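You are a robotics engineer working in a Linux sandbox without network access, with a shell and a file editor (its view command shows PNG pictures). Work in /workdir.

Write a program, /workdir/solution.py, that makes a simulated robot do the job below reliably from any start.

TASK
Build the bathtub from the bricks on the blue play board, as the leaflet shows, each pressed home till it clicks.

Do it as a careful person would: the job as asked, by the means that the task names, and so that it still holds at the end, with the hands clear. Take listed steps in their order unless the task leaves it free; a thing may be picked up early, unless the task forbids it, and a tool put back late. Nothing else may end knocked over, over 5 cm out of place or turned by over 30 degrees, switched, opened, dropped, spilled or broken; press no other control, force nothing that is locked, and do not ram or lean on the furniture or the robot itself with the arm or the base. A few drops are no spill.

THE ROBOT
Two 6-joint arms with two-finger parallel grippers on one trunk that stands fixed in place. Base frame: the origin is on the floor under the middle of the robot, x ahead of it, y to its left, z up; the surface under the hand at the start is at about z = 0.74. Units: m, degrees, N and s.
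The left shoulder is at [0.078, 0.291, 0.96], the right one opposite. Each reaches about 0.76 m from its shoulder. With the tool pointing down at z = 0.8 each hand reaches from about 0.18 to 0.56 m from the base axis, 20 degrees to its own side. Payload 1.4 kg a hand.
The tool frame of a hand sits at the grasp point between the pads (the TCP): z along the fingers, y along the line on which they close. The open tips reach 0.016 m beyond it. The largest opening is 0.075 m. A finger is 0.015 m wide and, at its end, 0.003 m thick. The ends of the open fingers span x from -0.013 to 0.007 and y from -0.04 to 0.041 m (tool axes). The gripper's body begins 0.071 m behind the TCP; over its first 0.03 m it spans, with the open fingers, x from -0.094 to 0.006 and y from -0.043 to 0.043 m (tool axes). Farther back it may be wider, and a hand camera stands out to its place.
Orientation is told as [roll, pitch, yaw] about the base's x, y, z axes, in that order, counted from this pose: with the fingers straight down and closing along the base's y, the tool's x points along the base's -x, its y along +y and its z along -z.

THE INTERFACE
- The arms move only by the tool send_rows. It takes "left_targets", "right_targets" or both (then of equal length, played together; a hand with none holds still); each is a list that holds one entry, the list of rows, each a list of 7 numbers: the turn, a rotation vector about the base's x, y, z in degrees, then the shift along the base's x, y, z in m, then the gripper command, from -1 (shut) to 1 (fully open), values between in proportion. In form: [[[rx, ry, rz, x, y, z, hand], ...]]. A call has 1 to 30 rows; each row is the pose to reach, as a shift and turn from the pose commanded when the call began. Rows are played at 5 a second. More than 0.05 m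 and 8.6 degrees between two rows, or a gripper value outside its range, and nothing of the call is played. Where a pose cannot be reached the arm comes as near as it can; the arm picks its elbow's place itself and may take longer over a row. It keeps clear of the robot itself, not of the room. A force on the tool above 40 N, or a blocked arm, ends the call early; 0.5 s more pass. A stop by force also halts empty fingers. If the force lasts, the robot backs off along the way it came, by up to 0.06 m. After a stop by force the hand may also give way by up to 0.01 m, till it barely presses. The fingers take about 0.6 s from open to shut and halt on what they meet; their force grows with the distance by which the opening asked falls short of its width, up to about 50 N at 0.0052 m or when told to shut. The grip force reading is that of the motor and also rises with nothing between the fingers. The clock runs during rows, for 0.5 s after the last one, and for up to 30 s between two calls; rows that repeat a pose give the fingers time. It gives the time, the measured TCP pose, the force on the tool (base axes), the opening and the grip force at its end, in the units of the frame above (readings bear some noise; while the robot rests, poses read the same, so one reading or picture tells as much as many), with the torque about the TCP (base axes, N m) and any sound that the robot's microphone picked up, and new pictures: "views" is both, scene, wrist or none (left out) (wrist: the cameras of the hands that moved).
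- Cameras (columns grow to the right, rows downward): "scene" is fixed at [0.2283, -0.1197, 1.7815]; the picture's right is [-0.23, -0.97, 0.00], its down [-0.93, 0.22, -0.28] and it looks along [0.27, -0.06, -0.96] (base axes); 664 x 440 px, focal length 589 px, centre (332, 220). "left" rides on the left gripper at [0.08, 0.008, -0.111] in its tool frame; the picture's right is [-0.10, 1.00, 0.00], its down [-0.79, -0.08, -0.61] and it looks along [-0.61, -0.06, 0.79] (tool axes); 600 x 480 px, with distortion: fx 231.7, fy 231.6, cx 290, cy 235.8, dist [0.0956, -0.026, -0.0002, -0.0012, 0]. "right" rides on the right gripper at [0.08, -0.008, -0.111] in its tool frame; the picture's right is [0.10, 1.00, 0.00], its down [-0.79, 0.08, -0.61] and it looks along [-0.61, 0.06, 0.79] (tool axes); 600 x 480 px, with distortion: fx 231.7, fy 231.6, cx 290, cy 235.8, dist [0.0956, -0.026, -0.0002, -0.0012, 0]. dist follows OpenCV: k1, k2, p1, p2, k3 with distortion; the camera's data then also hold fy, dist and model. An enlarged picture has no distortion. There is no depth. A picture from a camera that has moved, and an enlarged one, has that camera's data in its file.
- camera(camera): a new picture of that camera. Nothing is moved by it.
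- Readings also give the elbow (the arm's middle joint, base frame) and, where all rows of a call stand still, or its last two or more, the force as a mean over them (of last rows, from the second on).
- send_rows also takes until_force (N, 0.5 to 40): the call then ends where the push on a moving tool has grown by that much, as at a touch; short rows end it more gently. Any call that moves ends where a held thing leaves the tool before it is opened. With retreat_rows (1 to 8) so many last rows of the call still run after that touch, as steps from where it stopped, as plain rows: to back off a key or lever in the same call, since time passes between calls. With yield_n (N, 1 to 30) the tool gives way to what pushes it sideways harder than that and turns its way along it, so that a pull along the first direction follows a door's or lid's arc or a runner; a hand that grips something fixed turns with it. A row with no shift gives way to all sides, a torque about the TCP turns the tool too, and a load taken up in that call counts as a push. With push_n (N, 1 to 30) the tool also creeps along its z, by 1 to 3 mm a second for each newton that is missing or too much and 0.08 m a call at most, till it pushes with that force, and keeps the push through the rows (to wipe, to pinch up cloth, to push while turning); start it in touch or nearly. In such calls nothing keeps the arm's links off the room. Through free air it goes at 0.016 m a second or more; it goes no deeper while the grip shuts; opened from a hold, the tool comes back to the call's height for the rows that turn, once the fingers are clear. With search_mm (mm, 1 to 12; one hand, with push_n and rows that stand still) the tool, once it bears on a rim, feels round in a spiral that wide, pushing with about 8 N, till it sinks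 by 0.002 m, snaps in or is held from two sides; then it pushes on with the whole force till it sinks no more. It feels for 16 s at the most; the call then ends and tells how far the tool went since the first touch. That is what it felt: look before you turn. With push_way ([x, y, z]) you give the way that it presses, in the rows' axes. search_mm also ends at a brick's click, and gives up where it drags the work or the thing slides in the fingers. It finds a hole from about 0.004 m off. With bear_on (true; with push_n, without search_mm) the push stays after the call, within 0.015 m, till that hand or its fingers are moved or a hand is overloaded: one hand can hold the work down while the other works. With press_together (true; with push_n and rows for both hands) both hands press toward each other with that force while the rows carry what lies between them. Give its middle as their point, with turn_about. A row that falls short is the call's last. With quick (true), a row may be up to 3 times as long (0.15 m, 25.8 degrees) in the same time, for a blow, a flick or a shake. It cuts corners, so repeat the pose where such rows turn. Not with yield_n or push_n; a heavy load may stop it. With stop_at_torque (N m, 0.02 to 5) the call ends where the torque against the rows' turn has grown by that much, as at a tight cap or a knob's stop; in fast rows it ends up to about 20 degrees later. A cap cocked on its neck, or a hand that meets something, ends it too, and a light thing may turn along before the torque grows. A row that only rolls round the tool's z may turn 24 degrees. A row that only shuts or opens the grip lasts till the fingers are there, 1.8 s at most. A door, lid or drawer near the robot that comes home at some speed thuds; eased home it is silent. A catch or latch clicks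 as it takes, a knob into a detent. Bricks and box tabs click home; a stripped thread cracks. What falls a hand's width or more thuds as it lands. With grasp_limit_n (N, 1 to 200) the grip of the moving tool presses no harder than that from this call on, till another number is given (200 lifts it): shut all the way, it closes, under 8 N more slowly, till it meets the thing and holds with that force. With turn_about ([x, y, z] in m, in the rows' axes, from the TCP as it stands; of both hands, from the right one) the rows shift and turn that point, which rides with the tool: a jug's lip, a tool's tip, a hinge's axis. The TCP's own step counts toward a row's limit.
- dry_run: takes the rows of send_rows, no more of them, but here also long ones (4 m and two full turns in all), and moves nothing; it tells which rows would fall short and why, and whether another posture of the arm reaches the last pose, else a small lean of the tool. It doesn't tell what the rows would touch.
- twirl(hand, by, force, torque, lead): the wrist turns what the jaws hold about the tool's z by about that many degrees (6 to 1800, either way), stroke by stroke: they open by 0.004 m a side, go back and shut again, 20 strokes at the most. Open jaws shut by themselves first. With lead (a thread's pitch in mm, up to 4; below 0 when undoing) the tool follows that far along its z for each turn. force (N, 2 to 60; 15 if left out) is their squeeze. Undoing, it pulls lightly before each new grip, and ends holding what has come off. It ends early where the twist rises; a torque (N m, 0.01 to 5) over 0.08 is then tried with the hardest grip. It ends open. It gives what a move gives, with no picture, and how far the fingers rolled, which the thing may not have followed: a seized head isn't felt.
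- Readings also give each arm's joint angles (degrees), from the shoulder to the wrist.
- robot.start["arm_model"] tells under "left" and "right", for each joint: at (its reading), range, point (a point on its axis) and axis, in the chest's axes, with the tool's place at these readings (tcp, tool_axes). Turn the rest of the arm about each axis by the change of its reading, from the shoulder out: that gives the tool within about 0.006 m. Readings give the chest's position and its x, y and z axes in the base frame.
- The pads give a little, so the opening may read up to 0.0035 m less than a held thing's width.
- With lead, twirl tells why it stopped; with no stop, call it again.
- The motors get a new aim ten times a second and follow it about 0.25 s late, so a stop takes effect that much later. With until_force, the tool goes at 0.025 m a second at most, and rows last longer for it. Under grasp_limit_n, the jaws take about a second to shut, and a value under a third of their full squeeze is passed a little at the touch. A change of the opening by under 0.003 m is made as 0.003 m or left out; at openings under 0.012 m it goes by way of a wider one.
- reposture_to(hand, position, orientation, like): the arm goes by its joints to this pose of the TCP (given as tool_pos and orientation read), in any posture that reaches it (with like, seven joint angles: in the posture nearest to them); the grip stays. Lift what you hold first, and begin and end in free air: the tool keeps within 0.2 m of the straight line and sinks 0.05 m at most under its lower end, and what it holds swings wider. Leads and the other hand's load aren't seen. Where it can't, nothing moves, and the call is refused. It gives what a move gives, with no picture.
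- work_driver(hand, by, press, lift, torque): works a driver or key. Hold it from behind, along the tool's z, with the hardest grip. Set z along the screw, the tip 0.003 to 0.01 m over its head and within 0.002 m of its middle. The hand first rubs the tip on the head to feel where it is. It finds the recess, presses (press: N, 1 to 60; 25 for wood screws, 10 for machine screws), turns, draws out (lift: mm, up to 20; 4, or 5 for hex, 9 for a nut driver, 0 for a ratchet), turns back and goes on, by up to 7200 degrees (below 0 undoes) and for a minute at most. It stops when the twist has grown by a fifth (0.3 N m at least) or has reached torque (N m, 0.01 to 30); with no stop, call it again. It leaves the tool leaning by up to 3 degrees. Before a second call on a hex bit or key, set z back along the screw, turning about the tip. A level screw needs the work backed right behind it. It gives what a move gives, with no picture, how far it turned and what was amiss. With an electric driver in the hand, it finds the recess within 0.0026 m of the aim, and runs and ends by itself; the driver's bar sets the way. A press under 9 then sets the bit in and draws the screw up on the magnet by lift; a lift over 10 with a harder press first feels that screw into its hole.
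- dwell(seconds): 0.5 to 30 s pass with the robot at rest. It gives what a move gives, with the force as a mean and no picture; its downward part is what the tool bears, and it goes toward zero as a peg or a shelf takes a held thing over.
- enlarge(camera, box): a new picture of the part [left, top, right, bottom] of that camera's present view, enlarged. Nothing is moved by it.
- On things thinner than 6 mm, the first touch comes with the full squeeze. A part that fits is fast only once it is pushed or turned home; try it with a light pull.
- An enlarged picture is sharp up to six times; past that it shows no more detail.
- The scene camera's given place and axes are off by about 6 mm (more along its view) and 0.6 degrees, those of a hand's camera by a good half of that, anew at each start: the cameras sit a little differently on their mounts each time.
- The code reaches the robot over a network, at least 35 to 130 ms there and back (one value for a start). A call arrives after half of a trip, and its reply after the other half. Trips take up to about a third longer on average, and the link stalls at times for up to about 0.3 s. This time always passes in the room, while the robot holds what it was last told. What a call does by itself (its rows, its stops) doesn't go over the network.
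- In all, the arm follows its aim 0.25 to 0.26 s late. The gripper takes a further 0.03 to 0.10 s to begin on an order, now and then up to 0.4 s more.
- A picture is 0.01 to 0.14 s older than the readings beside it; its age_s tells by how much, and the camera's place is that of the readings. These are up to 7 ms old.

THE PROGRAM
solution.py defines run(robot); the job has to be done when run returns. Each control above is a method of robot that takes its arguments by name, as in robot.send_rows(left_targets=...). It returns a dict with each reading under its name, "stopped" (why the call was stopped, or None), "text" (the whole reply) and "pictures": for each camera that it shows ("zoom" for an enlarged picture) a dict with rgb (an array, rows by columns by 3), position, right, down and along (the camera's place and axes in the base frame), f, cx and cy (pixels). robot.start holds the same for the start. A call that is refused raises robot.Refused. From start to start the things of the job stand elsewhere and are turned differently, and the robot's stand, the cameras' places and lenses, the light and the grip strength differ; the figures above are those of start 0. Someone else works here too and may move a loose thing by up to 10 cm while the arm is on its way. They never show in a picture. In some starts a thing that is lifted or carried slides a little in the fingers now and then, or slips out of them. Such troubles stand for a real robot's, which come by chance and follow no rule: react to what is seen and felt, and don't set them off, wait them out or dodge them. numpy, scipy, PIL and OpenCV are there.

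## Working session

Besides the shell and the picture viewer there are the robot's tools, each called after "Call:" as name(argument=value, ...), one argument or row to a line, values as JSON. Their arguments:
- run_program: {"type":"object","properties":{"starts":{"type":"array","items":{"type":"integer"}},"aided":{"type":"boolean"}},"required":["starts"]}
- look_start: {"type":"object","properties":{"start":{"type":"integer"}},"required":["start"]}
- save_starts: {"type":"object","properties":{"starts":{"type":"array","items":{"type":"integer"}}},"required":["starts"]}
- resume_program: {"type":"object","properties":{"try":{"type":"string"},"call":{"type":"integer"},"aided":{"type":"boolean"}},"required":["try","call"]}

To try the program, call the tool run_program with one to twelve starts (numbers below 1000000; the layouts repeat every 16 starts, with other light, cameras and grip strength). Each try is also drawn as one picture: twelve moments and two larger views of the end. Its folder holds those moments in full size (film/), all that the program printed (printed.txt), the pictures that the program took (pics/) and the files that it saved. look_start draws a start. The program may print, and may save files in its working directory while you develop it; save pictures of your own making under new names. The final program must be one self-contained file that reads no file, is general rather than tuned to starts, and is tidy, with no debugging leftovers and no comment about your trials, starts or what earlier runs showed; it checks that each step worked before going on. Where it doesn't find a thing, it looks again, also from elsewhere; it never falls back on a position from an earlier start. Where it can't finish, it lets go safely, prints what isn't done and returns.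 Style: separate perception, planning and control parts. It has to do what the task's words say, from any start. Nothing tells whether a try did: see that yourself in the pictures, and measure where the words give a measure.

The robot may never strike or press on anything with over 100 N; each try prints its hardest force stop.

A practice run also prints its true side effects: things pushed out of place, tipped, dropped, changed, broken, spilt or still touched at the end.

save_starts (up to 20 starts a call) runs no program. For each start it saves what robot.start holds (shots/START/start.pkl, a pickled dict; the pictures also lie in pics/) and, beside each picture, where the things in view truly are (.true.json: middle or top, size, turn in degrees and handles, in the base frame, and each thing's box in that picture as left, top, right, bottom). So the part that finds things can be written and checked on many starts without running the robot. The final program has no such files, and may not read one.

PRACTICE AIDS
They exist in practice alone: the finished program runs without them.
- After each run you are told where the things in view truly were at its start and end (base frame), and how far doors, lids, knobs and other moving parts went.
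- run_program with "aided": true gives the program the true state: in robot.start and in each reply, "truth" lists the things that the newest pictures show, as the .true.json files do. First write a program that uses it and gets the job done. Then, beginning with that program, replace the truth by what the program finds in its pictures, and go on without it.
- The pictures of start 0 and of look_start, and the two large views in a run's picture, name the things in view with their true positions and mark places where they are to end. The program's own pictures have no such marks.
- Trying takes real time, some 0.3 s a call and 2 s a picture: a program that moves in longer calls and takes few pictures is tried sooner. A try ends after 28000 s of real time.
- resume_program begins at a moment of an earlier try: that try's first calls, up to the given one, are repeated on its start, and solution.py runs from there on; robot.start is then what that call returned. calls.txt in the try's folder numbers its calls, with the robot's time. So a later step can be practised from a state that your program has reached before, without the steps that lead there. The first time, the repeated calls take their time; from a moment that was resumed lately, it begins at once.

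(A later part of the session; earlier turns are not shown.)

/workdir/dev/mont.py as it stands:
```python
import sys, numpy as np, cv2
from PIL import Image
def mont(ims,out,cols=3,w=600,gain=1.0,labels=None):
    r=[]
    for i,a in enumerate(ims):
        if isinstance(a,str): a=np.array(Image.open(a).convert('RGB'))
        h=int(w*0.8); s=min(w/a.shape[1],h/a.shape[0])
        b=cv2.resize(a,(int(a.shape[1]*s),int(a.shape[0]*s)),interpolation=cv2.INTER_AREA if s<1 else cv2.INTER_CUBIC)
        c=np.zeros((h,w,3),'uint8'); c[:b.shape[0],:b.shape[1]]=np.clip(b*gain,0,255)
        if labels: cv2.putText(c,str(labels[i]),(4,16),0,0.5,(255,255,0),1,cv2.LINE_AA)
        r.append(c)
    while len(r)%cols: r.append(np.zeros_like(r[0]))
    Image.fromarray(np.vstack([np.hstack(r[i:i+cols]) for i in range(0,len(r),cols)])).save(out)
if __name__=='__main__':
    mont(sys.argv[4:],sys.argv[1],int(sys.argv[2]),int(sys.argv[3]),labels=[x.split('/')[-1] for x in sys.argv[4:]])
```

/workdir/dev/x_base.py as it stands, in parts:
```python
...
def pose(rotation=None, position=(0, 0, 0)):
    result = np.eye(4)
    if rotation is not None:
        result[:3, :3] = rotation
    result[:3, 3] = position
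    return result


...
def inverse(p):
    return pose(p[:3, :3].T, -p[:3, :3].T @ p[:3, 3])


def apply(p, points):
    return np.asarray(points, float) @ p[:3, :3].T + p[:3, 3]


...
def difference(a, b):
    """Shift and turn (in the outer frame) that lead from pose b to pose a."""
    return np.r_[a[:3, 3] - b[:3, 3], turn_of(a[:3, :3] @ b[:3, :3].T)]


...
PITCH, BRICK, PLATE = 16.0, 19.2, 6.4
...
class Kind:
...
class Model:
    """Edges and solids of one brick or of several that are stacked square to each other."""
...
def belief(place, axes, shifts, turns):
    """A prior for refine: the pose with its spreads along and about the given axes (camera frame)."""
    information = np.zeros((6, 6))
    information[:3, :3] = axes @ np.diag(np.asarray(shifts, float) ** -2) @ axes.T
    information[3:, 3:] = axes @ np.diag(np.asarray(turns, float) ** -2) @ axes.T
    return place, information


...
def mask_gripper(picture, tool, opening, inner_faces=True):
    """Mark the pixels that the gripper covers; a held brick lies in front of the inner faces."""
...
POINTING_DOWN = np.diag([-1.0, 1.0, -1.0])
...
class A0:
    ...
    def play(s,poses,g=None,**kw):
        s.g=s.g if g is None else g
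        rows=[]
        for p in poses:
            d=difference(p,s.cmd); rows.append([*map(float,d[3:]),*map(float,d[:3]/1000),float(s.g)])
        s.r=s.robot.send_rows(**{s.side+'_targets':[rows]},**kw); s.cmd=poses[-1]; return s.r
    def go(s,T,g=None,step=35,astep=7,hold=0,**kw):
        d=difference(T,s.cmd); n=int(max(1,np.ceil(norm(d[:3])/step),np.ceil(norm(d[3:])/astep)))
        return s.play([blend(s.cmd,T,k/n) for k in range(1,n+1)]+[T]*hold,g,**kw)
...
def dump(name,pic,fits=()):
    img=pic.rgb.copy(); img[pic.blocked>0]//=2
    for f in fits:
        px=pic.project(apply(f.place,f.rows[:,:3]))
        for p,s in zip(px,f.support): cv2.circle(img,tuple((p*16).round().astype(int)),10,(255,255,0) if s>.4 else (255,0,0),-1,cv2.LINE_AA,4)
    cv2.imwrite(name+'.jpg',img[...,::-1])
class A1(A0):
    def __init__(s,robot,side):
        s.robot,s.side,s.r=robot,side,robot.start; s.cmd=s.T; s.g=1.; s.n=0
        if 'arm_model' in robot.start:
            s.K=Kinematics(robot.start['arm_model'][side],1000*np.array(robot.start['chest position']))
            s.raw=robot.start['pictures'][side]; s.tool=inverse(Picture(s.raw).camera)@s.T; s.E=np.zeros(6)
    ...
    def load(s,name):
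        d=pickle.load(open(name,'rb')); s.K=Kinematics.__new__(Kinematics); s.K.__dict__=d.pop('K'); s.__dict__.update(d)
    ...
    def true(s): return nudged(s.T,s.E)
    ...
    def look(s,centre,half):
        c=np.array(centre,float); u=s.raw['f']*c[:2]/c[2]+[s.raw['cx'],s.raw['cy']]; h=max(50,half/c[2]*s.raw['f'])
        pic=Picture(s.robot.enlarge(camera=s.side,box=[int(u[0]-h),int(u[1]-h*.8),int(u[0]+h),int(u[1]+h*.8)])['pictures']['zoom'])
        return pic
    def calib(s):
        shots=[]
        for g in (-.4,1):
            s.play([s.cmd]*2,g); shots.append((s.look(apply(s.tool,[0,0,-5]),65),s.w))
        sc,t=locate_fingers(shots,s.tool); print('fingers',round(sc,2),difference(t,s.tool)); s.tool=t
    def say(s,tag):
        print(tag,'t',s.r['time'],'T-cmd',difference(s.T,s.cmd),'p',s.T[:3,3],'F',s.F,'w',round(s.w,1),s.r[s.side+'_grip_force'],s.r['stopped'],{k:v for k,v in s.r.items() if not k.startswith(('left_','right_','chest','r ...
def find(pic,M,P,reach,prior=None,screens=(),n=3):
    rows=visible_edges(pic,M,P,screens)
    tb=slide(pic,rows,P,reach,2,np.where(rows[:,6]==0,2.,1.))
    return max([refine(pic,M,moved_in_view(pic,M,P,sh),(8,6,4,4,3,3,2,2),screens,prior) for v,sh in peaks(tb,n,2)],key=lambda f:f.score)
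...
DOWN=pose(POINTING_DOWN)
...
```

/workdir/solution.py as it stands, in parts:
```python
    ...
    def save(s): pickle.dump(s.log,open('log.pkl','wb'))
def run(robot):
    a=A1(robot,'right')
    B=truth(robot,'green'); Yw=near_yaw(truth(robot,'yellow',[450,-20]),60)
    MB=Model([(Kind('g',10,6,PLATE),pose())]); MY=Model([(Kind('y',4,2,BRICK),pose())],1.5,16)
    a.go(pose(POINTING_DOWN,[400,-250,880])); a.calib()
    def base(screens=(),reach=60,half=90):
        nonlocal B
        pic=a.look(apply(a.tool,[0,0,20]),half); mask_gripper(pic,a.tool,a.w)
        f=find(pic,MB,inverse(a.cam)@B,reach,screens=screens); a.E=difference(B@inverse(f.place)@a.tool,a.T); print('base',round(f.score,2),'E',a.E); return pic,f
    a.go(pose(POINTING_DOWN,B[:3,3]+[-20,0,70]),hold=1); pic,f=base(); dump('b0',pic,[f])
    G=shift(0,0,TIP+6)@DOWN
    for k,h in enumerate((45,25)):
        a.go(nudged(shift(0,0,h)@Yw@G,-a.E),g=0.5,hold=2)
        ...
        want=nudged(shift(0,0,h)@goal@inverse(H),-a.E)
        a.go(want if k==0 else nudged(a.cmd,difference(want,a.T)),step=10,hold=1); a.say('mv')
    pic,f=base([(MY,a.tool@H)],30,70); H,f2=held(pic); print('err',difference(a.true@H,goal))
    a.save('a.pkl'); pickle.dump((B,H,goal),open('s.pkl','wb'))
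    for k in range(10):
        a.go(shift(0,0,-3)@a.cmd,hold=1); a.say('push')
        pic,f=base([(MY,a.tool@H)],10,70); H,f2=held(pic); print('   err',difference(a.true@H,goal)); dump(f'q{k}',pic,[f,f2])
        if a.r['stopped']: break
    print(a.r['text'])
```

Call:
run_program(
  starts=[4],
  aided=true,
)

```text
start 4: the program ran to its end; ended at 36 s after 43 calls; force stops 0; side effects: none; picture: runs/009_start4/film.png
truly, at the start (base frame, m): green base plate middle [0.507, -0.221, 0.753], turned 91.0 degrees; yellow two-by-four brick middle [0.449, -0.017, 0.759], turned 98.0 degrees; yellow two-by-four brick middle [0.464, 0.15, 0.759], turned -89.0 degrees; white two-by-eight building plate middle [0.435, -0.401, 0.752], turned 53.0 degrees; white two-by-eight building plate middle [0.523, 0.024, 0.753], turned 91.0 degrees; blue two-by-three building plate middle [0.595, -0.6, 0.753], turned -168.0 degrees; blue two-by-three building plate middle [0.619, -0.341, 0.753], turned -156.0 degrees; white one-by-six brick middle [0.514, -0.453, 0.759], turned 90.0 degrees; white one-by-six brick middle [0.639, -0.029, 0.759], turned 108.0 degrees; white one-by-four brick middle [0.558, -0.479, 0.759], turned -69.0 degrees; white one-by-four brick middle [0.493, -0.095, 0.759], turned -91.0 degrees; pink round brick middle [0.578, 0.018, 0.759], turned -168.0 degrees; brown one-by-four building plate middle [0.516, 0.148, 0.753], turned 88.0 degrees; purple one-by-two brick middle [0.616, -0.481, 0.759], turned 46.0 degrees; red round brick middle [0.592, -0.059, 0.759], turned 72.0 degrees; blue round brick middle [0.57, 0.157, 0.759], turned -171.0 degrees
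truly, at the end (base frame, m): green base plate middle [0.507, -0.221, 0.753], turned 91.0 degrees; yellow two-by-four brick middle [0.449, -0.017, 0.759], turned 98.0 degrees; yellow two-by-four brick middle [0.464, 0.15, 0.759], turned -89.0 degrees; white two-by-eight building plate middle [0.435, -0.401, 0.752], turned 53.0 degrees; white two-by-eight building plate middle [0.523, 0.024, 0.753], turned 91.0 degrees; blue two-by-three building plate middle [0.619, -0.341, 0.753], turned -156.0 degrees; white one-by-six brick middle [0.514, -0.453, 0.759], turned 90.0 degrees; white one-by-six brick middle [0.639, -0.029, 0.759], turned 108.0 degrees; white one-by-four brick middle [0.558, -0.479, 0.759], turned -69.0 degrees; white one-by-four brick middle [0.493, -0.095, 0.759], turned -91.0 degrees; pink round brick middle [0.578, 0.018, 0.759], turned -168.0 degrees; brown one-by-four building plate middle [0.516, 0.148, 0.753], turned 88.0 degrees; purple one-by-two brick middle [0.616, -0.481, 0.759], turned 46.0 degrees; red round brick middle [0.592, -0.059, 0.759], turned 72.0 degrees; blue round brick middle [0.57, 0.157, 0.759], turned -171.0 degrees; grey one-by-two brick middle [0.461, 0.089, 0.759], turned 92.0 degrees
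.5 None {}
base 0.9 E [-1.02  0.94  0.08 -1.61  1.03  1.68]
held 0.45 [-9.68 -4.93 52.01  7.96  0.49  0.76]
   err [ 2.77 -5.45  6.98 -5.16 -0.05 -0.66]
push t 30.1 T-cmd [ 2.78 -1.87 18.11 -1.03  0.45 -0.17] p [ 502.7 -257.   810.7] F [2.4 1.1 0. ] w 0.0 46.1 None {}
base 0.89 E [-1.11  0.81  0.14 -1.57  1.    1.68]
held 0.43 [-13.04  -0.56  50.96   8.61   2.74   0.25]
   err [ 7.83 -0.97  6.73 -5.82  1.75 -0.11]
push t 31.4 T-cmd [ 3.68 -1.67 20.21 -0.93  0.15 -0.17] p [ 503.6 -256.8  809.8] F [ 0.6  0.5 -0.1] w 0.0 45.9 None {}
base 0.9 E [-1.14  0.65  0.3  -1.67  1.09  1.66]
held 0.44 [-13.45   0.55  52.05   9.6    2.47   0.18]
   err [ 9.28  0.26  5.01 -6.78  1.25 -0.07]
push t 32.6 T-cmd [ 3.98 -1.77 21.11 -0.93  0.05 -0.17] p [ 503.9 -256.9  807.7] F [ 0.9 -0.3  0.4] w 0.0 45.9 None {}
base 0.9 E [-1.17  0.72  0.27 -1.64  1.    1.66]
held 0.47 [-12.58  -3.12  49.29  10.43   3.87  -0.04]
   err [ 8.87 -3.58  5.49 -7.61  2.44  0.15]
push t 33.8 T-cmd [ 4.68 -1.87 22.61 -0.94 -0.25 -0.17] p [ 504.6 -257.   806.2] F [1.  1.4 1. ] w 0.0 45.8 None {}
base 0.9 E [-1.21  0.86  0.4  -1.64  1.07  1.64]
held 0.46 [-16.99  -5.14  48.1    9.24   5.72   0.45]
   err [14.15 -5.53  5.37 -6.45  4.09 -0.29]
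push t 35.0 T-cmd [ 3.88 -2.17 23.31 -0.94 -0.15 -0.17] p [ 503.8 -257.3  803.9] F [0.7 0.3 1.2] w 0.0 45.6 None {}
base 0.89 E [-1.16  1.07  0.23 -1.64  1.    1.64]
held 0.45 [-20.8   -4.99  45.72   9.66   3.02  -0.22]
   err [17.11 -5.51  5.37 -6.82  1.39  0.31]
push t 36.2 T-cmd [ 4.38 -1.77 24.11 -0.94 -0.45 -0.17] p [ 504.3 -256.9  801.7] F [0.5 0.7 0.2] w 0.0 46.0 None {}
base 0.89 E [-0.98  0.7   0.55 -1.63  1.03  1.63]
held 0.48 [-21.94  -5.17  47.67   9.49   0.37   0.53]
   err [19.21 -5.53  1.68 -6.58 -1.5  -0.53]
time: 36.2
left_tool_pos: [0.3106, 0.1207, 0.9635]
left_orientation: [-0.6, -0.1, -0.2]
left_ft_force: [0.5, -0.9, 0.1]
left_torque: [0.0, 0.02, 0.01]
left_gripper_width: 0.075
left_grip_force: 0.2
left_joint angles: [31.2, 15.7, 0.0, 90.4, 73.5, 89.6, 31.0]
left_elbow: [0.1379, 0.253, 1.2139]
right_tool_pos: [0.5043, -0.2569, 0.8017]
right_orientation: [4.5, -2.8, -0.6]
right_ft_force: [0.5, 0.7, 0.2]
right_torque: [-0.01, 0.02, -0.01]
right_gripper_width: 0.0
right_grip_force: 46.0
right_joint angles: [3.5, 54.4, 0.0, 65.5, 57.0, 85.7, 4.1]
right_elbow: [0.2939, -0.2859, 1.1139]
right joints allow a turn about the tool's z of: [110.0, -120.0]
chest position: [0.0, -0.0001, 0.96]
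chest axes: [[1.0, 0.0, 0.0], [0.0, 1.0, 0.0], [0.0, 0.0, 1.0]]
```

```bash
cd /workdir/runs/009_start4; head -22 printed.txt | cut -c1-220; python3 /workdir/dev/mont.py /workdir/pics/a.png 3 500 b0.jpg y0.jpg y1.jpg
```

```text
fingers 0.79 [ 1.53 -1.66  0.48 -0.18  0.31  0.11]
base 0.92 E [ 0.67 -1.72  0.76 -1.73  0.77  1.42]
yellow 0.7960178256034851 [-4.51  3.7   1.99  0.65  0.56  0.34]
yellow 0.7867903709411621 [-0.23  0.26 -0.07 -0.    0.08 -0.05]
down t 13.3 T-cmd [ 3.86 -4.14 38.65 -0.59 -0.52 -0.81] p [447.7 -15.7 808.8] F [-1.6 -0.5  0.3] w 56.1 0.1 None {'right hand out of reach, approached as far as the arm can': 'row 1 (row 1: the arm would meet the other a
shut t 14.8 T-cmd [ 3.96 -4.04 35.55 -0.47 -0.61 -0.51] p [447.8 -15.6 805.7] F [-2.  -2.3 -0.5] w 0.0 45.9 None {}
lift t 15.9 T-cmd [ 2.46 -5.84 11.15 -1.17  0.21 -0.48] p [446.3 -17.4 826.3] F [-1.1 -0.7 -0.8] w 0.0 46.0 None {'right hand out of reach, approached as far as the arm can': 'row 3 (row 3: the arm would meet the other a
held 0.53 [-5.63 -1.29 56.96 -1.02 -2.07 -0.47]
base 0.93 E [ 0.08  1.22  0.84 -1.46  0.91  1.8 ]
held 0.43 [-3.05  3.56 61.15  0.13  0.45  0.29]
err [-0.15  6.97 46.66 -1.33  2.44  0.09]
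mv t 21.1 T-cmd [ 1.87 -1.11 13.63 -0.67  0.88 -0.18] p [ 505.9 -259.1  837.3] F [ 4.2 -0.1 -0.3] w 0.0 46.1 None {}
base 0.93 E [-1.09  1.44 -0.2  -1.59  1.14  1.74]
held 0.45 [-2.02  2.26 59.17  1.88  1.22  0.29]
err [-1.43 -3.09 24.49 -2.61  1.82 -0.24]
mv t 22.6 T-cmd [ 1.2  -0.99 11.72 -0.93  1.46 -0.14] p [ 504.8 -258.6  817.7] F [ 2.6  0.6 -0.4] w 0.0 46.0 None {}
base 0.91 E [-1.25  1.14 -0.09 -1.61  1.1   1.71]
held 0.49 [-7.96 -1.13 58.8   2.89 -0.23  0.17]
err [ 4.65 -3.77  5.5  -1.27 -0.94  0.06]
mv t 23.8 T-cmd [ 2.58 -1.37 11.21 -1.03  0.85 -0.17] p [ 502.5 -256.5  818.8] F [ 1.5  0.4 -1.3] w 0.0 46.0 None {}
base 0.91 E [-0.84  1.03 -0.34 -1.61  1.02  1.72]
held 0.44 [-9.66 -4.19 57.5   3.58 -1.45 -0.12]
```

View /workdir/pics/a.png

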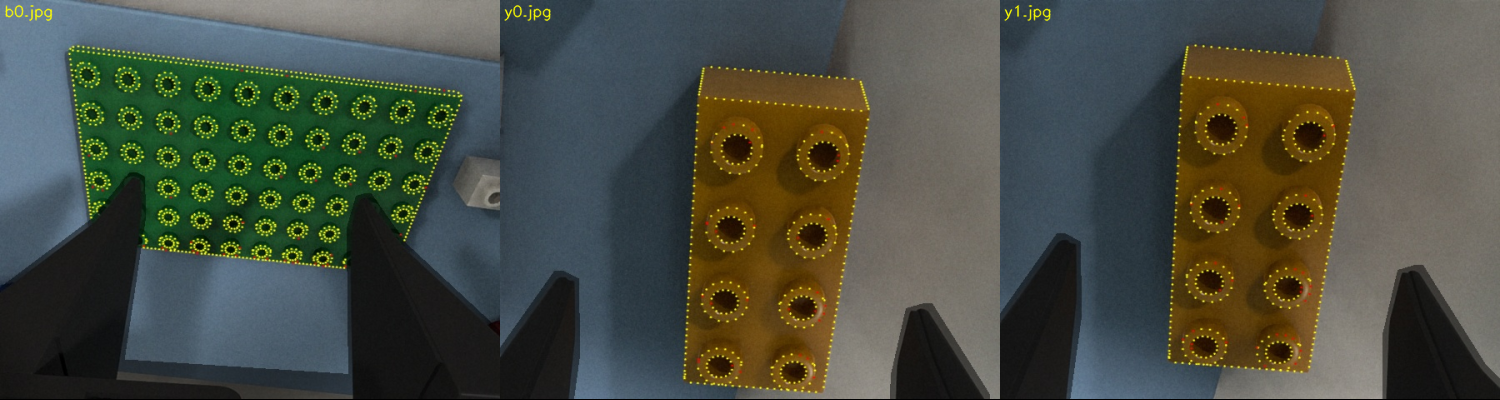

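```bash
cd /workdir; cat >> dev/x_base.py <<'E'
import builtins
_out=open('out.txt','a',buffering=1)
def print(*a): builtins.print(*a,file=_out)
E
python3 - <<'E'
s=open('/workdir/solution.py').read(); i=s.index('def run(robot)')
r=s[i:].replace("    a.go(pose(POINTING_DOWN,[400,-250,880])); a.calib()","    b=A1(robot,'left'); b.go(pose(POINTING_DOWN,[280,400,950]))\n    a.go(pose(POINTING_DOWN,[400,-250,880])); a.calib()").replace("    print(a.r['text'])\n","")
open('/workdir/solution.py','w').write(open('/workdir/dev/x_base.py').read()+r)
E
```

```text
(no output)
```

Call:
run_program(
  starts=[4],
  aided=true,
)

```text
start 4: the program ran to its end; ended at 40 s after 44 calls; force stops 0; side effects: tub model is still touched; picture: runs/010_start4/film.png
truly, at the start (base frame, m): green base plate middle [0.507, -0.221, 0.753], turned 91.0 degrees; yellow two-by-four brick middle [0.449, -0.017, 0.759], turned 98.0 degrees; yellow two-by-four brick middle [0.464, 0.15, 0.759], turned -89.0 degrees; white two-by-eight building plate middle [0.435, -0.401, 0.752], turned 53.0 degrees; white two-by-eight building plate middle [0.523, 0.024, 0.753], turned 91.0 degrees; blue two-by-three building plate middle [0.595, -0.6, 0.753], turned -168.0 degrees; blue two-by-three building plate middle [0.619, -0.341, 0.753], turned -156.0 degrees; white one-by-six brick middle [0.514, -0.453, 0.759], turned 90.0 degrees; white one-by-six brick middle [0.639, -0.029, 0.759], turned 108.0 degrees; white one-by-four brick middle [0.558, -0.479, 0.759], turned -69.0 degrees; white one-by-four brick middle [0.493, -0.095, 0.759], turned -91.0 degrees; pink round brick middle [0.578, 0.018, 0.759], turned -168.0 degrees; brown one-by-four building plate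 middle [0.516, 0.148, 0.753], turned 88.0 degrees; purple one-by-two brick middle [0.616, -0.481, 0.759], turned 46.0 degrees; red round brick middle [0.592, -0.059, 0.759], turned 72.0 degrees; blue round brick middle [0.57, 0.157, 0.759], turned -171.0 degrees
truly, at the end (base frame, m): green base plate middle [0.507, -0.221, 0.753], turned 91.0 degrees; yellow two-by-four brick middle [0.509, -0.254, 0.77], turned 1.0 degrees; yellow two-by-four brick middle [0.464, 0.15, 0.759], turned -89.0 degrees; white two-by-eight building plate middle [0.435, -0.401, 0.752], turned 53.0 degrees; white two-by-eight building plate middle [0.523, 0.024, 0.753], turned 91.0 degrees; blue two-by-three building plate middle [0.595, -0.6, 0.753], turned -168.0 degrees; blue two-by-three building plate middle [0.619, -0.341, 0.753], turned -156.0 degrees; white one-by-six brick middle [0.514, -0.453, 0.759], turned 90.0 degrees; white one-by-six brick middle [0.639, -0.029, 0.759], turned 107.0 degrees; white one-by-four brick middle [0.558, -0.479, 0.759], turned -69.0 degrees; white one-by-four brick middle [0.493, -0.095, 0.759], turned -91.0 degrees; pink round brick middle [0.578, 0.018, 0.759], turned -168.0 degrees; brown one-by-four building plate middle [0.516, 0.148, 0.753], turned 88.0 degrees; purple one-by-two brick middle [0.616, -0.481, 0.759], turned 46.0 degrees; grey one-by-two brick middle [0.476, -0.606, 0.759], turned -72.0 degrees; red round brick middle [0.592, -0.059, 0.759], turned 72.0 degrees
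```

```bash
cd /workdir/runs/010_start4; cut -c1-220 out.txt | grep -v '^base'; python3 /workdir/dev/mont.py /workdir/pics/a.png 3 560 h0.jpg p2.jpg $(ls q*.jpg | tail -1); cat calls.txt | tr '\n' ';'
```

```text
fingers 0.82 [ 1.51 -1.68  0.7  -0.2   0.23  0.13]
yellow 0.7443438768386841 [-4.39  3.32  2.28  0.6   0.44  0.32]
yellow 0.7773051857948303 [-0.02  0.21 -0.73  0.03  0.05 -0.01]
down t 16.5 T-cmd [ 3.75 -0.66  8.28  0.18 -0.81 -0.37] p [447.6 -12.6 778.4] F [-0.3 -0.1  0.9] w 56.1 0.0 None {}
shut t 17.7 T-cmd [ 3.05 -0.56  6.28  0.16 -0.61 -0.26] p [446.9 -12.5 776.4] F [ 0.8 -0.2  2.5] w 30.6 60.1 None {}
lift t 19.1 T-cmd [-0.65 -4.96 -9.32 -0.9   0.67 -0.21] p [443.2 -16.9 805.8] F [-0.8 -0.3 -1.3] w 30.6 59.8 None {}
held 0.71 [-1.07  0.13 28.61 -0.94 -0.01  0.4 ]
held 0.74 [-0.76 -0.01 28.28 -0.53  0.17  0.37]
err [ 0.76  4.9  34.92 -0.02 -0.37  0.95]
mv t 24.5 T-cmd [ 3.28  2.79  7.42 -0.05 -0.69  0.44] p [ 510.6 -251.   798.8] F [-0.8  0.6  0.6] w 30.6 60.1 None {}
held 0.74 [-0.62  0.07 28.08 -0.67  0.17  0.3 ]
err [ 3.09  3.24 17.84  0.12 -0.7   0.49]
mv t 26.0 T-cmd [ 3.83  2.36  5.85 -0.06 -0.91  0.41] p [ 508.4 -254.6  786.4] F [ 0.8 -0.2  0. ] w 30.6 60.4 None {}
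held 0.77 [-0.51  0.07 27.94 -0.77  0.2   0.32]
err [ 0.66 -0.63  5.8   0.19 -0.1   0.01]
mv t 27.4 T-cmd [ 3.94  1.73  4.15  0.13 -0.91  0.42] p [ 507.9 -254.5  785.9] F [ 2.5 -0.3  1.2] w 30.6 60.5 None {}
held 0.77 [-0.51  0.16 27.91 -0.88  0.18  0.16]
err [ 0.14 -0.61  5.23  0.27 -0.09  0.17]
push t 28.5 T-cmd [ 4.04  1.53  7.15  0.13 -0.91  0.42] p [ 508.  -254.7  785.9] F [3.1 0.6 2.8] w 30.6 60.1 None {}
held 0.76 [-0.45  0.09 27.86 -0.8   0.24  0.26]
   err [ 0.06 -0.69  5.27  0.2  -0.01  0.07]
push t 29.7 T-cmd [ 4.04  1.43  9.95  0.13 -0.91  0.42] p [ 508.  -254.8  785.7] F [3.3 0.2 4.3] w 30.6 60.5 None {}
held 0.76 [-0.43  0.15 27.83 -0.88  0.24  0.16]
   err [ 0.06 -0.62  5.29  0.26 -0.02  0.16]
push t 30.9 T-cmd [ 4.14  1.43 12.75  0.13 -0.91  0.42] p [ 508.1 -254.8  785.5] F [3.1 0.5 4.7] w 30.6 60.1 None {}
held 0.77 [-0.47  0.16 27.89 -0.88  0.25  0.17]
   err [ 0.08 -0.62  5.23  0.28  0.    0.15]
push t 32.1 T-cmd [ 3.94  1.73 15.45  0.13 -0.91  0.42] p [ 507.9 -254.5  785.2] F [3.3 0.2 6.9] w 30.6 60.3 None {}
held 0.77 [-0.43  0.09 27.89 -0.73  0.34  0.22]
   err [ 0.06 -0.68  5.22  0.14  0.07  0.09]
push t 33.3 T-cmd [ 3.74  1.63 18.05  0.13 -0.91  0.42] p [ 507.7 -254.6  784.8] F [-1.   1.2  6.4] w 30.6 59.7 None {}
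held 0.76 [-0.41  0.16 27.89 -0.83  0.48  0.14]
   err [ 0.08 -0.61  5.12  0.18  0.16  0.14]
push t 34.5 T-cmd [ 3.84  1.43 20.95  0.13 -0.91  0.42] p [ 507.8 -254.8  784.7] F [1.7 0.3 6.8] w 30.6 59.7 None {}
held 0.75 [-0.42  0.19 27.91 -0.93  0.48  0.08]
   err [ 0.11 -0.57  5.07  0.3   0.19  0.21]
push t 35.8 T-cmd [ 4.04  1.63 23.75  0.13 -1.01  0.42] p [ 508.  -254.6  784.5] F [1.8 1.3 9. ] w 30.6 60.2 None {}
held 0.76 [-0.22  0.09 27.77 -0.76  0.89  0.2 ]
   err [-0.01 -0.65  5.05  0.13  0.57  0.09]
push t 37.0 T-cmd [ 4.04  1.53 26.55  0.13 -1.01  0.42] p [ 508.  -254.7  784.3] F [ 1.8  0.6 10. ] w 30.6 60.4 None {}
held 0.75 [-0.25  0.14 27.77 -0.8   0.84  0.11]
   err [ 0.02 -0.59  5.03  0.18  0.52  0.18]
push t 38.2 T-cmd [ 4.04  1.73 29.25  0.13 -1.01  0.42] p [ 508.  -254.5  784. ] F [ 1.5  0.2 11.4] w 30.6 60.5 None {}
held 0.76 [-0.2   0.14 27.77 -0.84  0.93  0.1 ]
   err [-0.03 -0.58  5.02  0.21  0.57  0.18]
push t 39.4 T-cmd [ 4.04  1.43 32.25  0.13 -1.01  0.42] p [ 508.  -254.8  784. ] F [ 1.3  0.5 11. ] w 30.6 59.9 None {}
held 0.76 [-0.16  0.13 27.71 -0.84  0.96  0.1 ]
   err [-0.07 -0.59  5.1   0.18  0.59  0.18]
1 2.4 s send_rows;2 4.8 s send_rows;3 6.1 s send_rows;4 6.2 s enlarge;5 7.6 s send_rows;6 7.7 s enlarge;7 9.3 s send_rows;8 9.4 s enlarge;9 13.4 s send_rows;10 13.5 s enlarge;11 14.8 s send_rows;12 14.8 s enlarge;13 16.5 s send_rows;14 17.7 s send_rows;15 19.1 s send_rows;16 19.1 s enlarge;17 22.8 s send_rows;18 22.9 s enlarge;19 24.5 s send_rows;20 24.6 s enlarge;21 26.0 s send_rows;22 26.1 s enlarge;23 27.4 s send_rows;24 27.4 s enlarge;25 28.5 s send_rows;26 28.6 s enlarge;27 29.7 s send_rows;28 29.8 s enlarge;29 30.9 s send_rows;30 31.0 s enlarge;31 32.1 s send_rows;32 32.2 s enlarge;33 33.3 s send_rows;34 33.4 s enlarge;35 34.5 s send_rows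;36 34.6 s enlarge;37 35.8 s send_rows;38 35.9 s enlarge;39 37.0 s send_rows;40 37.1 s enlarge;41 38.2 s send_rows;42 38.3 s enlarge;43 39.4 s send_rows;44 39.5 s enlarge;
```

View /workdir/pics/a.png

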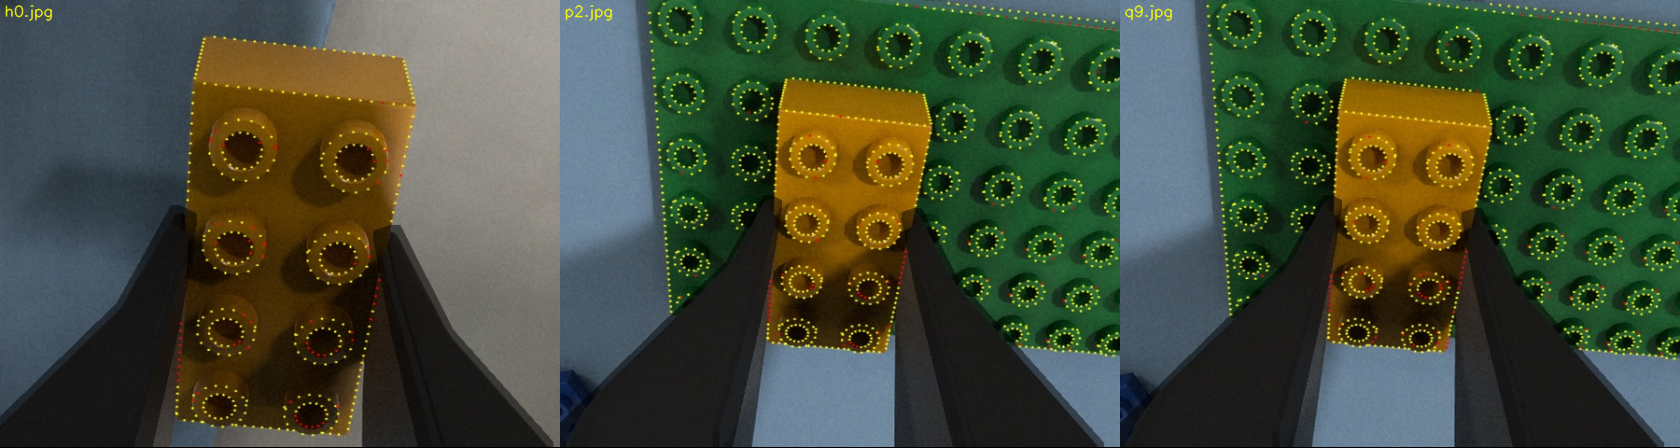

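```bash
cd /workdir; cat >> dev/x_base.py <<'E'
class Ex:
    def __init__(s,robot,src,kind):
        s.a=A1(robot,'right'); s.a.load(src+'/a.pkl'); s.B,s.H,s.goal=pickle.load(open(src+'/s.pkl','rb'))
        s.G=inverse(s.B)@s.goal
        s.MB=Model([(Kind('g',10,6,PLATE),pose())]); s.MY=Model([(kind,pose())],1.5,16); s.n=0; s.B0=s.B
    def see(s):
        a=s.a; pic=a.look(apply(a.tool,[0,0,20]),70); mask_gripper(pic,a.tool,a.w)
        f=find(pic,s.MB,inverse(a.cam)@s.B,20,screens=[(s.MY,a.tool@s.H)])
        mask_gripper(pic,a.tool,a.w,False); P=a.tool@s.H
        g=find(pic,s.MY,P,20,belief(P,a.tool[:3,:3],(5,2,5),(2,5,2))); s.H=inverse(a.tool)@g.place
        a.E=difference(s.B@inverse(f.place)@a.tool,a.T)
        s.err=difference(a.true@s.H,s.goal)
        print('   err',s.err,'held',difference(s.H,inverse(DOWN)),'E',a.E,'%.2f %.2f'%(f.score,g.score)); dump(f'q{s.n}',pic,[f,g]); s.n+=1
E
cp dev/x_base.py solution.py; cat >> solution.py <<'E'
def run(robot):
    e=Ex(robot,'/workdir/runs/010_start4',Kind('y',4,2,BRICK)); a=e.a
    for n,rows in ((15,15),(30,20)):
        a.play([a.cmd]*rows,push_n=n); a.say('push'); e.see()
        a.play([a.cmd]*2); a.say('after'); e.see()
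    a.play([a.cmd]*5,push_n=25,search_mm=4); a.say('search'); print(a.r['text'][:200]); e.see()
    a.play([a.cmd]*2); a.say('after'); e.see()
E
```

```text
(no output)
```

Call:
resume_program(
  try="010_start4",
  call=24,
)

```text
start 4: the program crashed; ended at 27 s after 0 calls; force stops 0; side effects: tub model is still touched; picture: runs/011_start4/film.png
truly, at the start (base frame, m): green base plate middle [0.507, -0.221, 0.753], turned 91.0 degrees; yellow two-by-four brick middle [0.449, -0.017, 0.759], turned 98.0 degrees; yellow two-by-four brick middle [0.464, 0.15, 0.759], turned -89.0 degrees; white two-by-eight building plate middle [0.435, -0.401, 0.752], turned 53.0 degrees; white two-by-eight building plate middle [0.523, 0.024, 0.753], turned 91.0 degrees; blue two-by-three building plate middle [0.595, -0.6, 0.753], turned -168.0 degrees; blue two-by-three building plate middle [0.619, -0.341, 0.753], turned -156.0 degrees; white one-by-six brick middle [0.514, -0.453, 0.759], turned 90.0 degrees; white one-by-six brick middle [0.639, -0.029, 0.759], turned 108.0 degrees; white one-by-four brick middle [0.558, -0.479, 0.759], turned -69.0 degrees; white one-by-four brick middle [0.493, -0.095, 0.759], turned -91.0 degrees; pink round brick middle [0.578, 0.018, 0.759], turned -168.0 degrees; brown one-by-four building plate middle [0.516, 0.148, 0.753], turned 88.0 degrees; purple one-by-two brick middle [0.616, -0.481, 0.759], turned 46.0 degrees; red round brick middle [0.592, -0.059, 0.759], turned 72.0 degrees; blue round brick middle [0.57, 0.157, 0.759], turned -171.0 degrees
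truly, at the end (base frame, m): green base plate middle [0.507, -0.221, 0.753], turned 91.0 degrees; yellow two-by-four brick middle [0.509, -0.254, 0.77], turned 1.0 degrees; yellow two-by-four brick middle [0.464, 0.15, 0.759], turned -89.0 degrees; white two-by-eight building plate middle [0.435, -0.401, 0.752], turned 53.0 degrees; white two-by-eight building plate middle [0.523, 0.024, 0.753], turned 91.0 degrees; blue two-by-three building plate middle [0.595, -0.6, 0.753], turned -168.0 degrees; blue two-by-three building plate middle [0.619, -0.341, 0.753], turned -156.0 degrees; white one-by-six brick middle [0.514, -0.453, 0.759], turned 90.0 degrees; white one-by-six brick middle [0.639, -0.029, 0.759], turned 108.0 degrees; white one-by-four brick middle [0.558, -0.479, 0.759], turned -69.0 degrees; white one-by-four brick middle [0.493, -0.095, 0.759], turned -91.0 degrees; pink round brick middle [0.578, 0.018, 0.759], turned -169.0 degrees; brown one-by-four building plate middle [0.516, 0.148, 0.753], turned 88.0 degrees; purple one-by-two brick middle [0.616, -0.481, 0.759], turned 46.0 degrees; grey one-by-two brick middle [0.476, -0.606, 0.759], turned -72.0 degrees; red round brick middle [0.592, -0.059, 0.759], turned 72.0 degrees
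Traceback (most recent call last):
  File "solution.py", line 596, in run
    e=Ex(robot,'/workdir/runs/010_start4',Kind('y',4,2,BRICK)); a=e.a
  File "solution.py", line 584, in __init__
    s.a=A1(robot,'right'); s.a.load(src+'/a.pkl'); s.B,s.H,s.goal=pickle.load(open(src+'/s.pkl','rb'))
        ~~^^^^^^^^^^^^^^^
  File "solution.py", line 540, in __init__
    s.raw=robot.start['pictures'][side]; s.tool=inverse(Picture(s.raw).camera)@s.T; s.E=np.zeros(6)
          ~~~~~~~~~~~~~~~~~~~~~~~^^^^^^
KeyError: 'right'
```

```bash
cd /workdir/runs/011*; cut -c1-420 out.txt
```

```text
(no output)
```

```bash
cd /workdir; sed -i "s/if 'arm_model' in robot.start:\$/if side in robot.start['pictures'] and robot.start['time']==0:/; s/s.robot,s.side,s.r=robot,side,robot.start; s.cmd=s.T; s.g=1.; s.n=0/s.robot,s.side,s.r=robot,side,robot.start; s.cmd=s.T if side+'_tool_pos' in s.r else None; s.g=1.; s.n=0/; s/if side in robot.start\['pictures'\] and robot.start\['time'\]==0:/if side in robot.start['pictures'] and robot.start.get('time')==0:/" dev/x_base.py solution.py; grep -n "robot.start.get" solution.py
```

```text
538:        if side in robot.start['pictures'] and robot.start.get('time')==0:
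```

Call:
resume_program(
  try="010_start4",
  call=24,
)

```text
start 4: the program ran to its end; ended at 57 s after 12 calls; force stops 0; side effects: tub model is still touched; picture: runs/012_start4/film.png
truly, at the start (base frame, m): green base plate middle [0.507, -0.221, 0.753], turned 91.0 degrees; yellow two-by-four brick middle [0.449, -0.017, 0.759], turned 98.0 degrees; yellow two-by-four brick middle [0.464, 0.15, 0.759], turned -89.0 degrees; white two-by-eight building plate middle [0.435, -0.401, 0.752], turned 53.0 degrees; white two-by-eight building plate middle [0.523, 0.024, 0.753], turned 91.0 degrees; blue two-by-three building plate middle [0.595, -0.6, 0.753], turned -168.0 degrees; blue two-by-three building plate middle [0.619, -0.341, 0.753], turned -156.0 degrees; white one-by-six brick middle [0.514, -0.453, 0.759], turned 90.0 degrees; white one-by-six brick middle [0.639, -0.029, 0.759], turned 108.0 degrees; white one-by-four brick middle [0.558, -0.479, 0.759], turned -69.0 degrees; white one-by-four brick middle [0.493, -0.095, 0.759], turned -91.0 degrees; pink round brick middle [0.578, 0.018, 0.759], turned -168.0 degrees; brown one-by-four building plate middle [0.516, 0.148, 0.753], turned 88.0 degrees; purple one-by-two brick middle [0.616, -0.481, 0.759], turned 46.0 degrees; red round brick middle [0.592, -0.059, 0.759], turned 72.0 degrees; blue round brick middle [0.57, 0.157, 0.759], turned -171.0 degrees
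truly, at the end (base frame, m): green base plate middle [0.509, -0.221, 0.753], turned 91.0 degrees; yellow two-by-four brick middle [0.51, -0.253, 0.767], turned 1.0 degrees; yellow two-by-four brick middle [0.464, 0.15, 0.759], turned -89.0 degrees; white two-by-eight building plate middle [0.435, -0.401, 0.752], turned 53.0 degrees; white two-by-eight building plate middle [0.523, 0.024, 0.753], turned 91.0 degrees; blue two-by-three building plate middle [0.595, -0.6, 0.753], turned -168.0 degrees; blue two-by-three building plate middle [0.619, -0.341, 0.753], turned -156.0 degrees; white one-by-six brick middle [0.514, -0.453, 0.759], turned 90.0 degrees; white one-by-six brick middle [0.639, -0.029, 0.759], turned 108.0 degrees; white one-by-four brick middle [0.558, -0.479, 0.759], turned -69.0 degrees; white one-by-four brick middle [0.493, -0.095, 0.759], turned -91.0 degrees; pink round brick middle [0.578, 0.018, 0.759], turned -168.0 degrees; brown one-by-four building plate middle [0.516, 0.148, 0.753], turned 88.0 degrees; purple one-by-two brick middle [0.616, -0.481, 0.759], turned 46.0 degrees; grey one-by-two brick middle [0.476, -0.606, 0.759], turned -72.0 degrees; red round brick middle [0.592, -0.059, 0.759], turned 72.0 degrees
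```

```bash
cd /workdir/runs/012*; cut -c1-420 out.txt
```

```text
push t 31.0 T-cmd [ 3.94  1.83  1.65  0.13 -0.91  0.42] p [ 507.9 -254.4  783.4] F [-0.1  0.7 12.9] w 30.6 60.0 None {}
   err [-0.   -0.57  5.05  0.22  0.56  0.21] held [-0.2   0.15 27.75 -0.86  0.91  0.09] E [-0.72  0.98  2.8  -1.54  0.94  1.68] 0.87 0.76
after t 32.3 T-cmd [ 3.94  1.83  1.65  0.13 -0.91  0.42] p [ 507.9 -254.4  783.4] F [-0.2 -0.8 13.3] w 30.6 59.6 None {}
   err [-0.06 -0.62  5.13  0.15  0.62  0.15] held [-0.14  0.1  27.68 -0.79  0.95  0.15] E [-0.71  0.98  2.81 -1.53  0.95  1.68] 0.87 0.76
push t 37.1 T-cmd [ 4.54  2.53 -1.55  0.14 -0.41  0.42] p [ 508.5 -253.7  780.2] F [-5.5 -0.6 29.1] w 30.6 60.1 None {}
   err [ 0.15 -0.6   4.9   0.01  0.53  0.2 ] held [-0.43  0.09 27.82 -0.68  0.4   0.07] E [-1.17  0.32  5.92 -1.56  0.91  1.66] 0.86 0.76
after t 38.4 T-cmd [ 4.54  2.53 -1.55  0.14 -0.41  0.42] p [ 508.5 -253.7  780.2] F [-4.8 -0.6 29.2] w 30.6 60.3 None {}
   err [ 0.12 -0.59  4.93  0.04  0.54  0.22] held [-0.39  0.11 27.78 -0.7   0.41  0.05] E [-1.15  0.32  5.91 -1.56  0.92  1.66] 0.86 0.76
search t 55.4 T-cmd [ 5.94  2.43 -0.85 -0.06  0.09  0.12] p [ 509.9 -253.8  780.9] F [-0.9 -0.5 12.4] w 30.6 59.9 None {'the right tool went since the first touch': [0.0013, 0.0007, -0.0026]}
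time: 55.4
left_tool_pos: [0.2792, 0.399, 0.9514]
left_orientation: [0.2, 0.1, 0.1]
left_ft_force: [-0.4, -0.2, 0.1]
left_mean force: [-0.52, -0.35, -0.21]
left_torque: [0.01, 0.03, 0.01]
left_gripper
   err [-0.85 -0.05  2.71 -0.49  3.3   0.03] held [ 0.33 -0.01 27.37 -0.43  2.55  0.05] E [-2.51  1.19  2.57 -1.56  1.06  1.8 ] 0.86 0.76
after t 56.7 T-cmd [ 5.94  2.43 -0.85 -0.06  0.09  0.12] p [ 509.9 -253.8  780.9] F [-1.6  0.8 10.9] w 30.6 59.6 None {}
   err [-0.97 -0.03  2.89 -0.45  3.35  0.1 ] held [ 0.44  0.   27.21 -0.48  2.61 -0.03] E [-2.52  1.2   2.59 -1.58  1.04  1.79] 0.85 0.75
```

```bash
cd /workdir; ls; ls dev runs; wc -l dev/*.py
```

```text
dev
pics
runs
shots
solution.py
start0
dev:
g0_geom.py
g1_vision.py
g2_kin.py
kin0.py
mont.py
plot.py
rec.py
util.py
x_arm0.py
x_arm1.py
x_base.py

runs:
002_start1
003_start15
004_start10
005_start10
005_start12
005_start14
005_start4
006_start13
007_start15
007_start4
008_start15
008_start4
009_start4
010_start4
011_start4
012_start4
   86 dev/g0_geom.py
  356 dev/g1_vision.py
   64 dev/g2_kin.py
   22 dev/kin0.py
   15 dev/mont.py
   14 dev/plot.py
    8 dev/rec.py
   20 dev/util.py
   21 dev/x_arm0.py
   43 dev/x_arm1.py
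  594 dev/x_base.py
 1243 total
```

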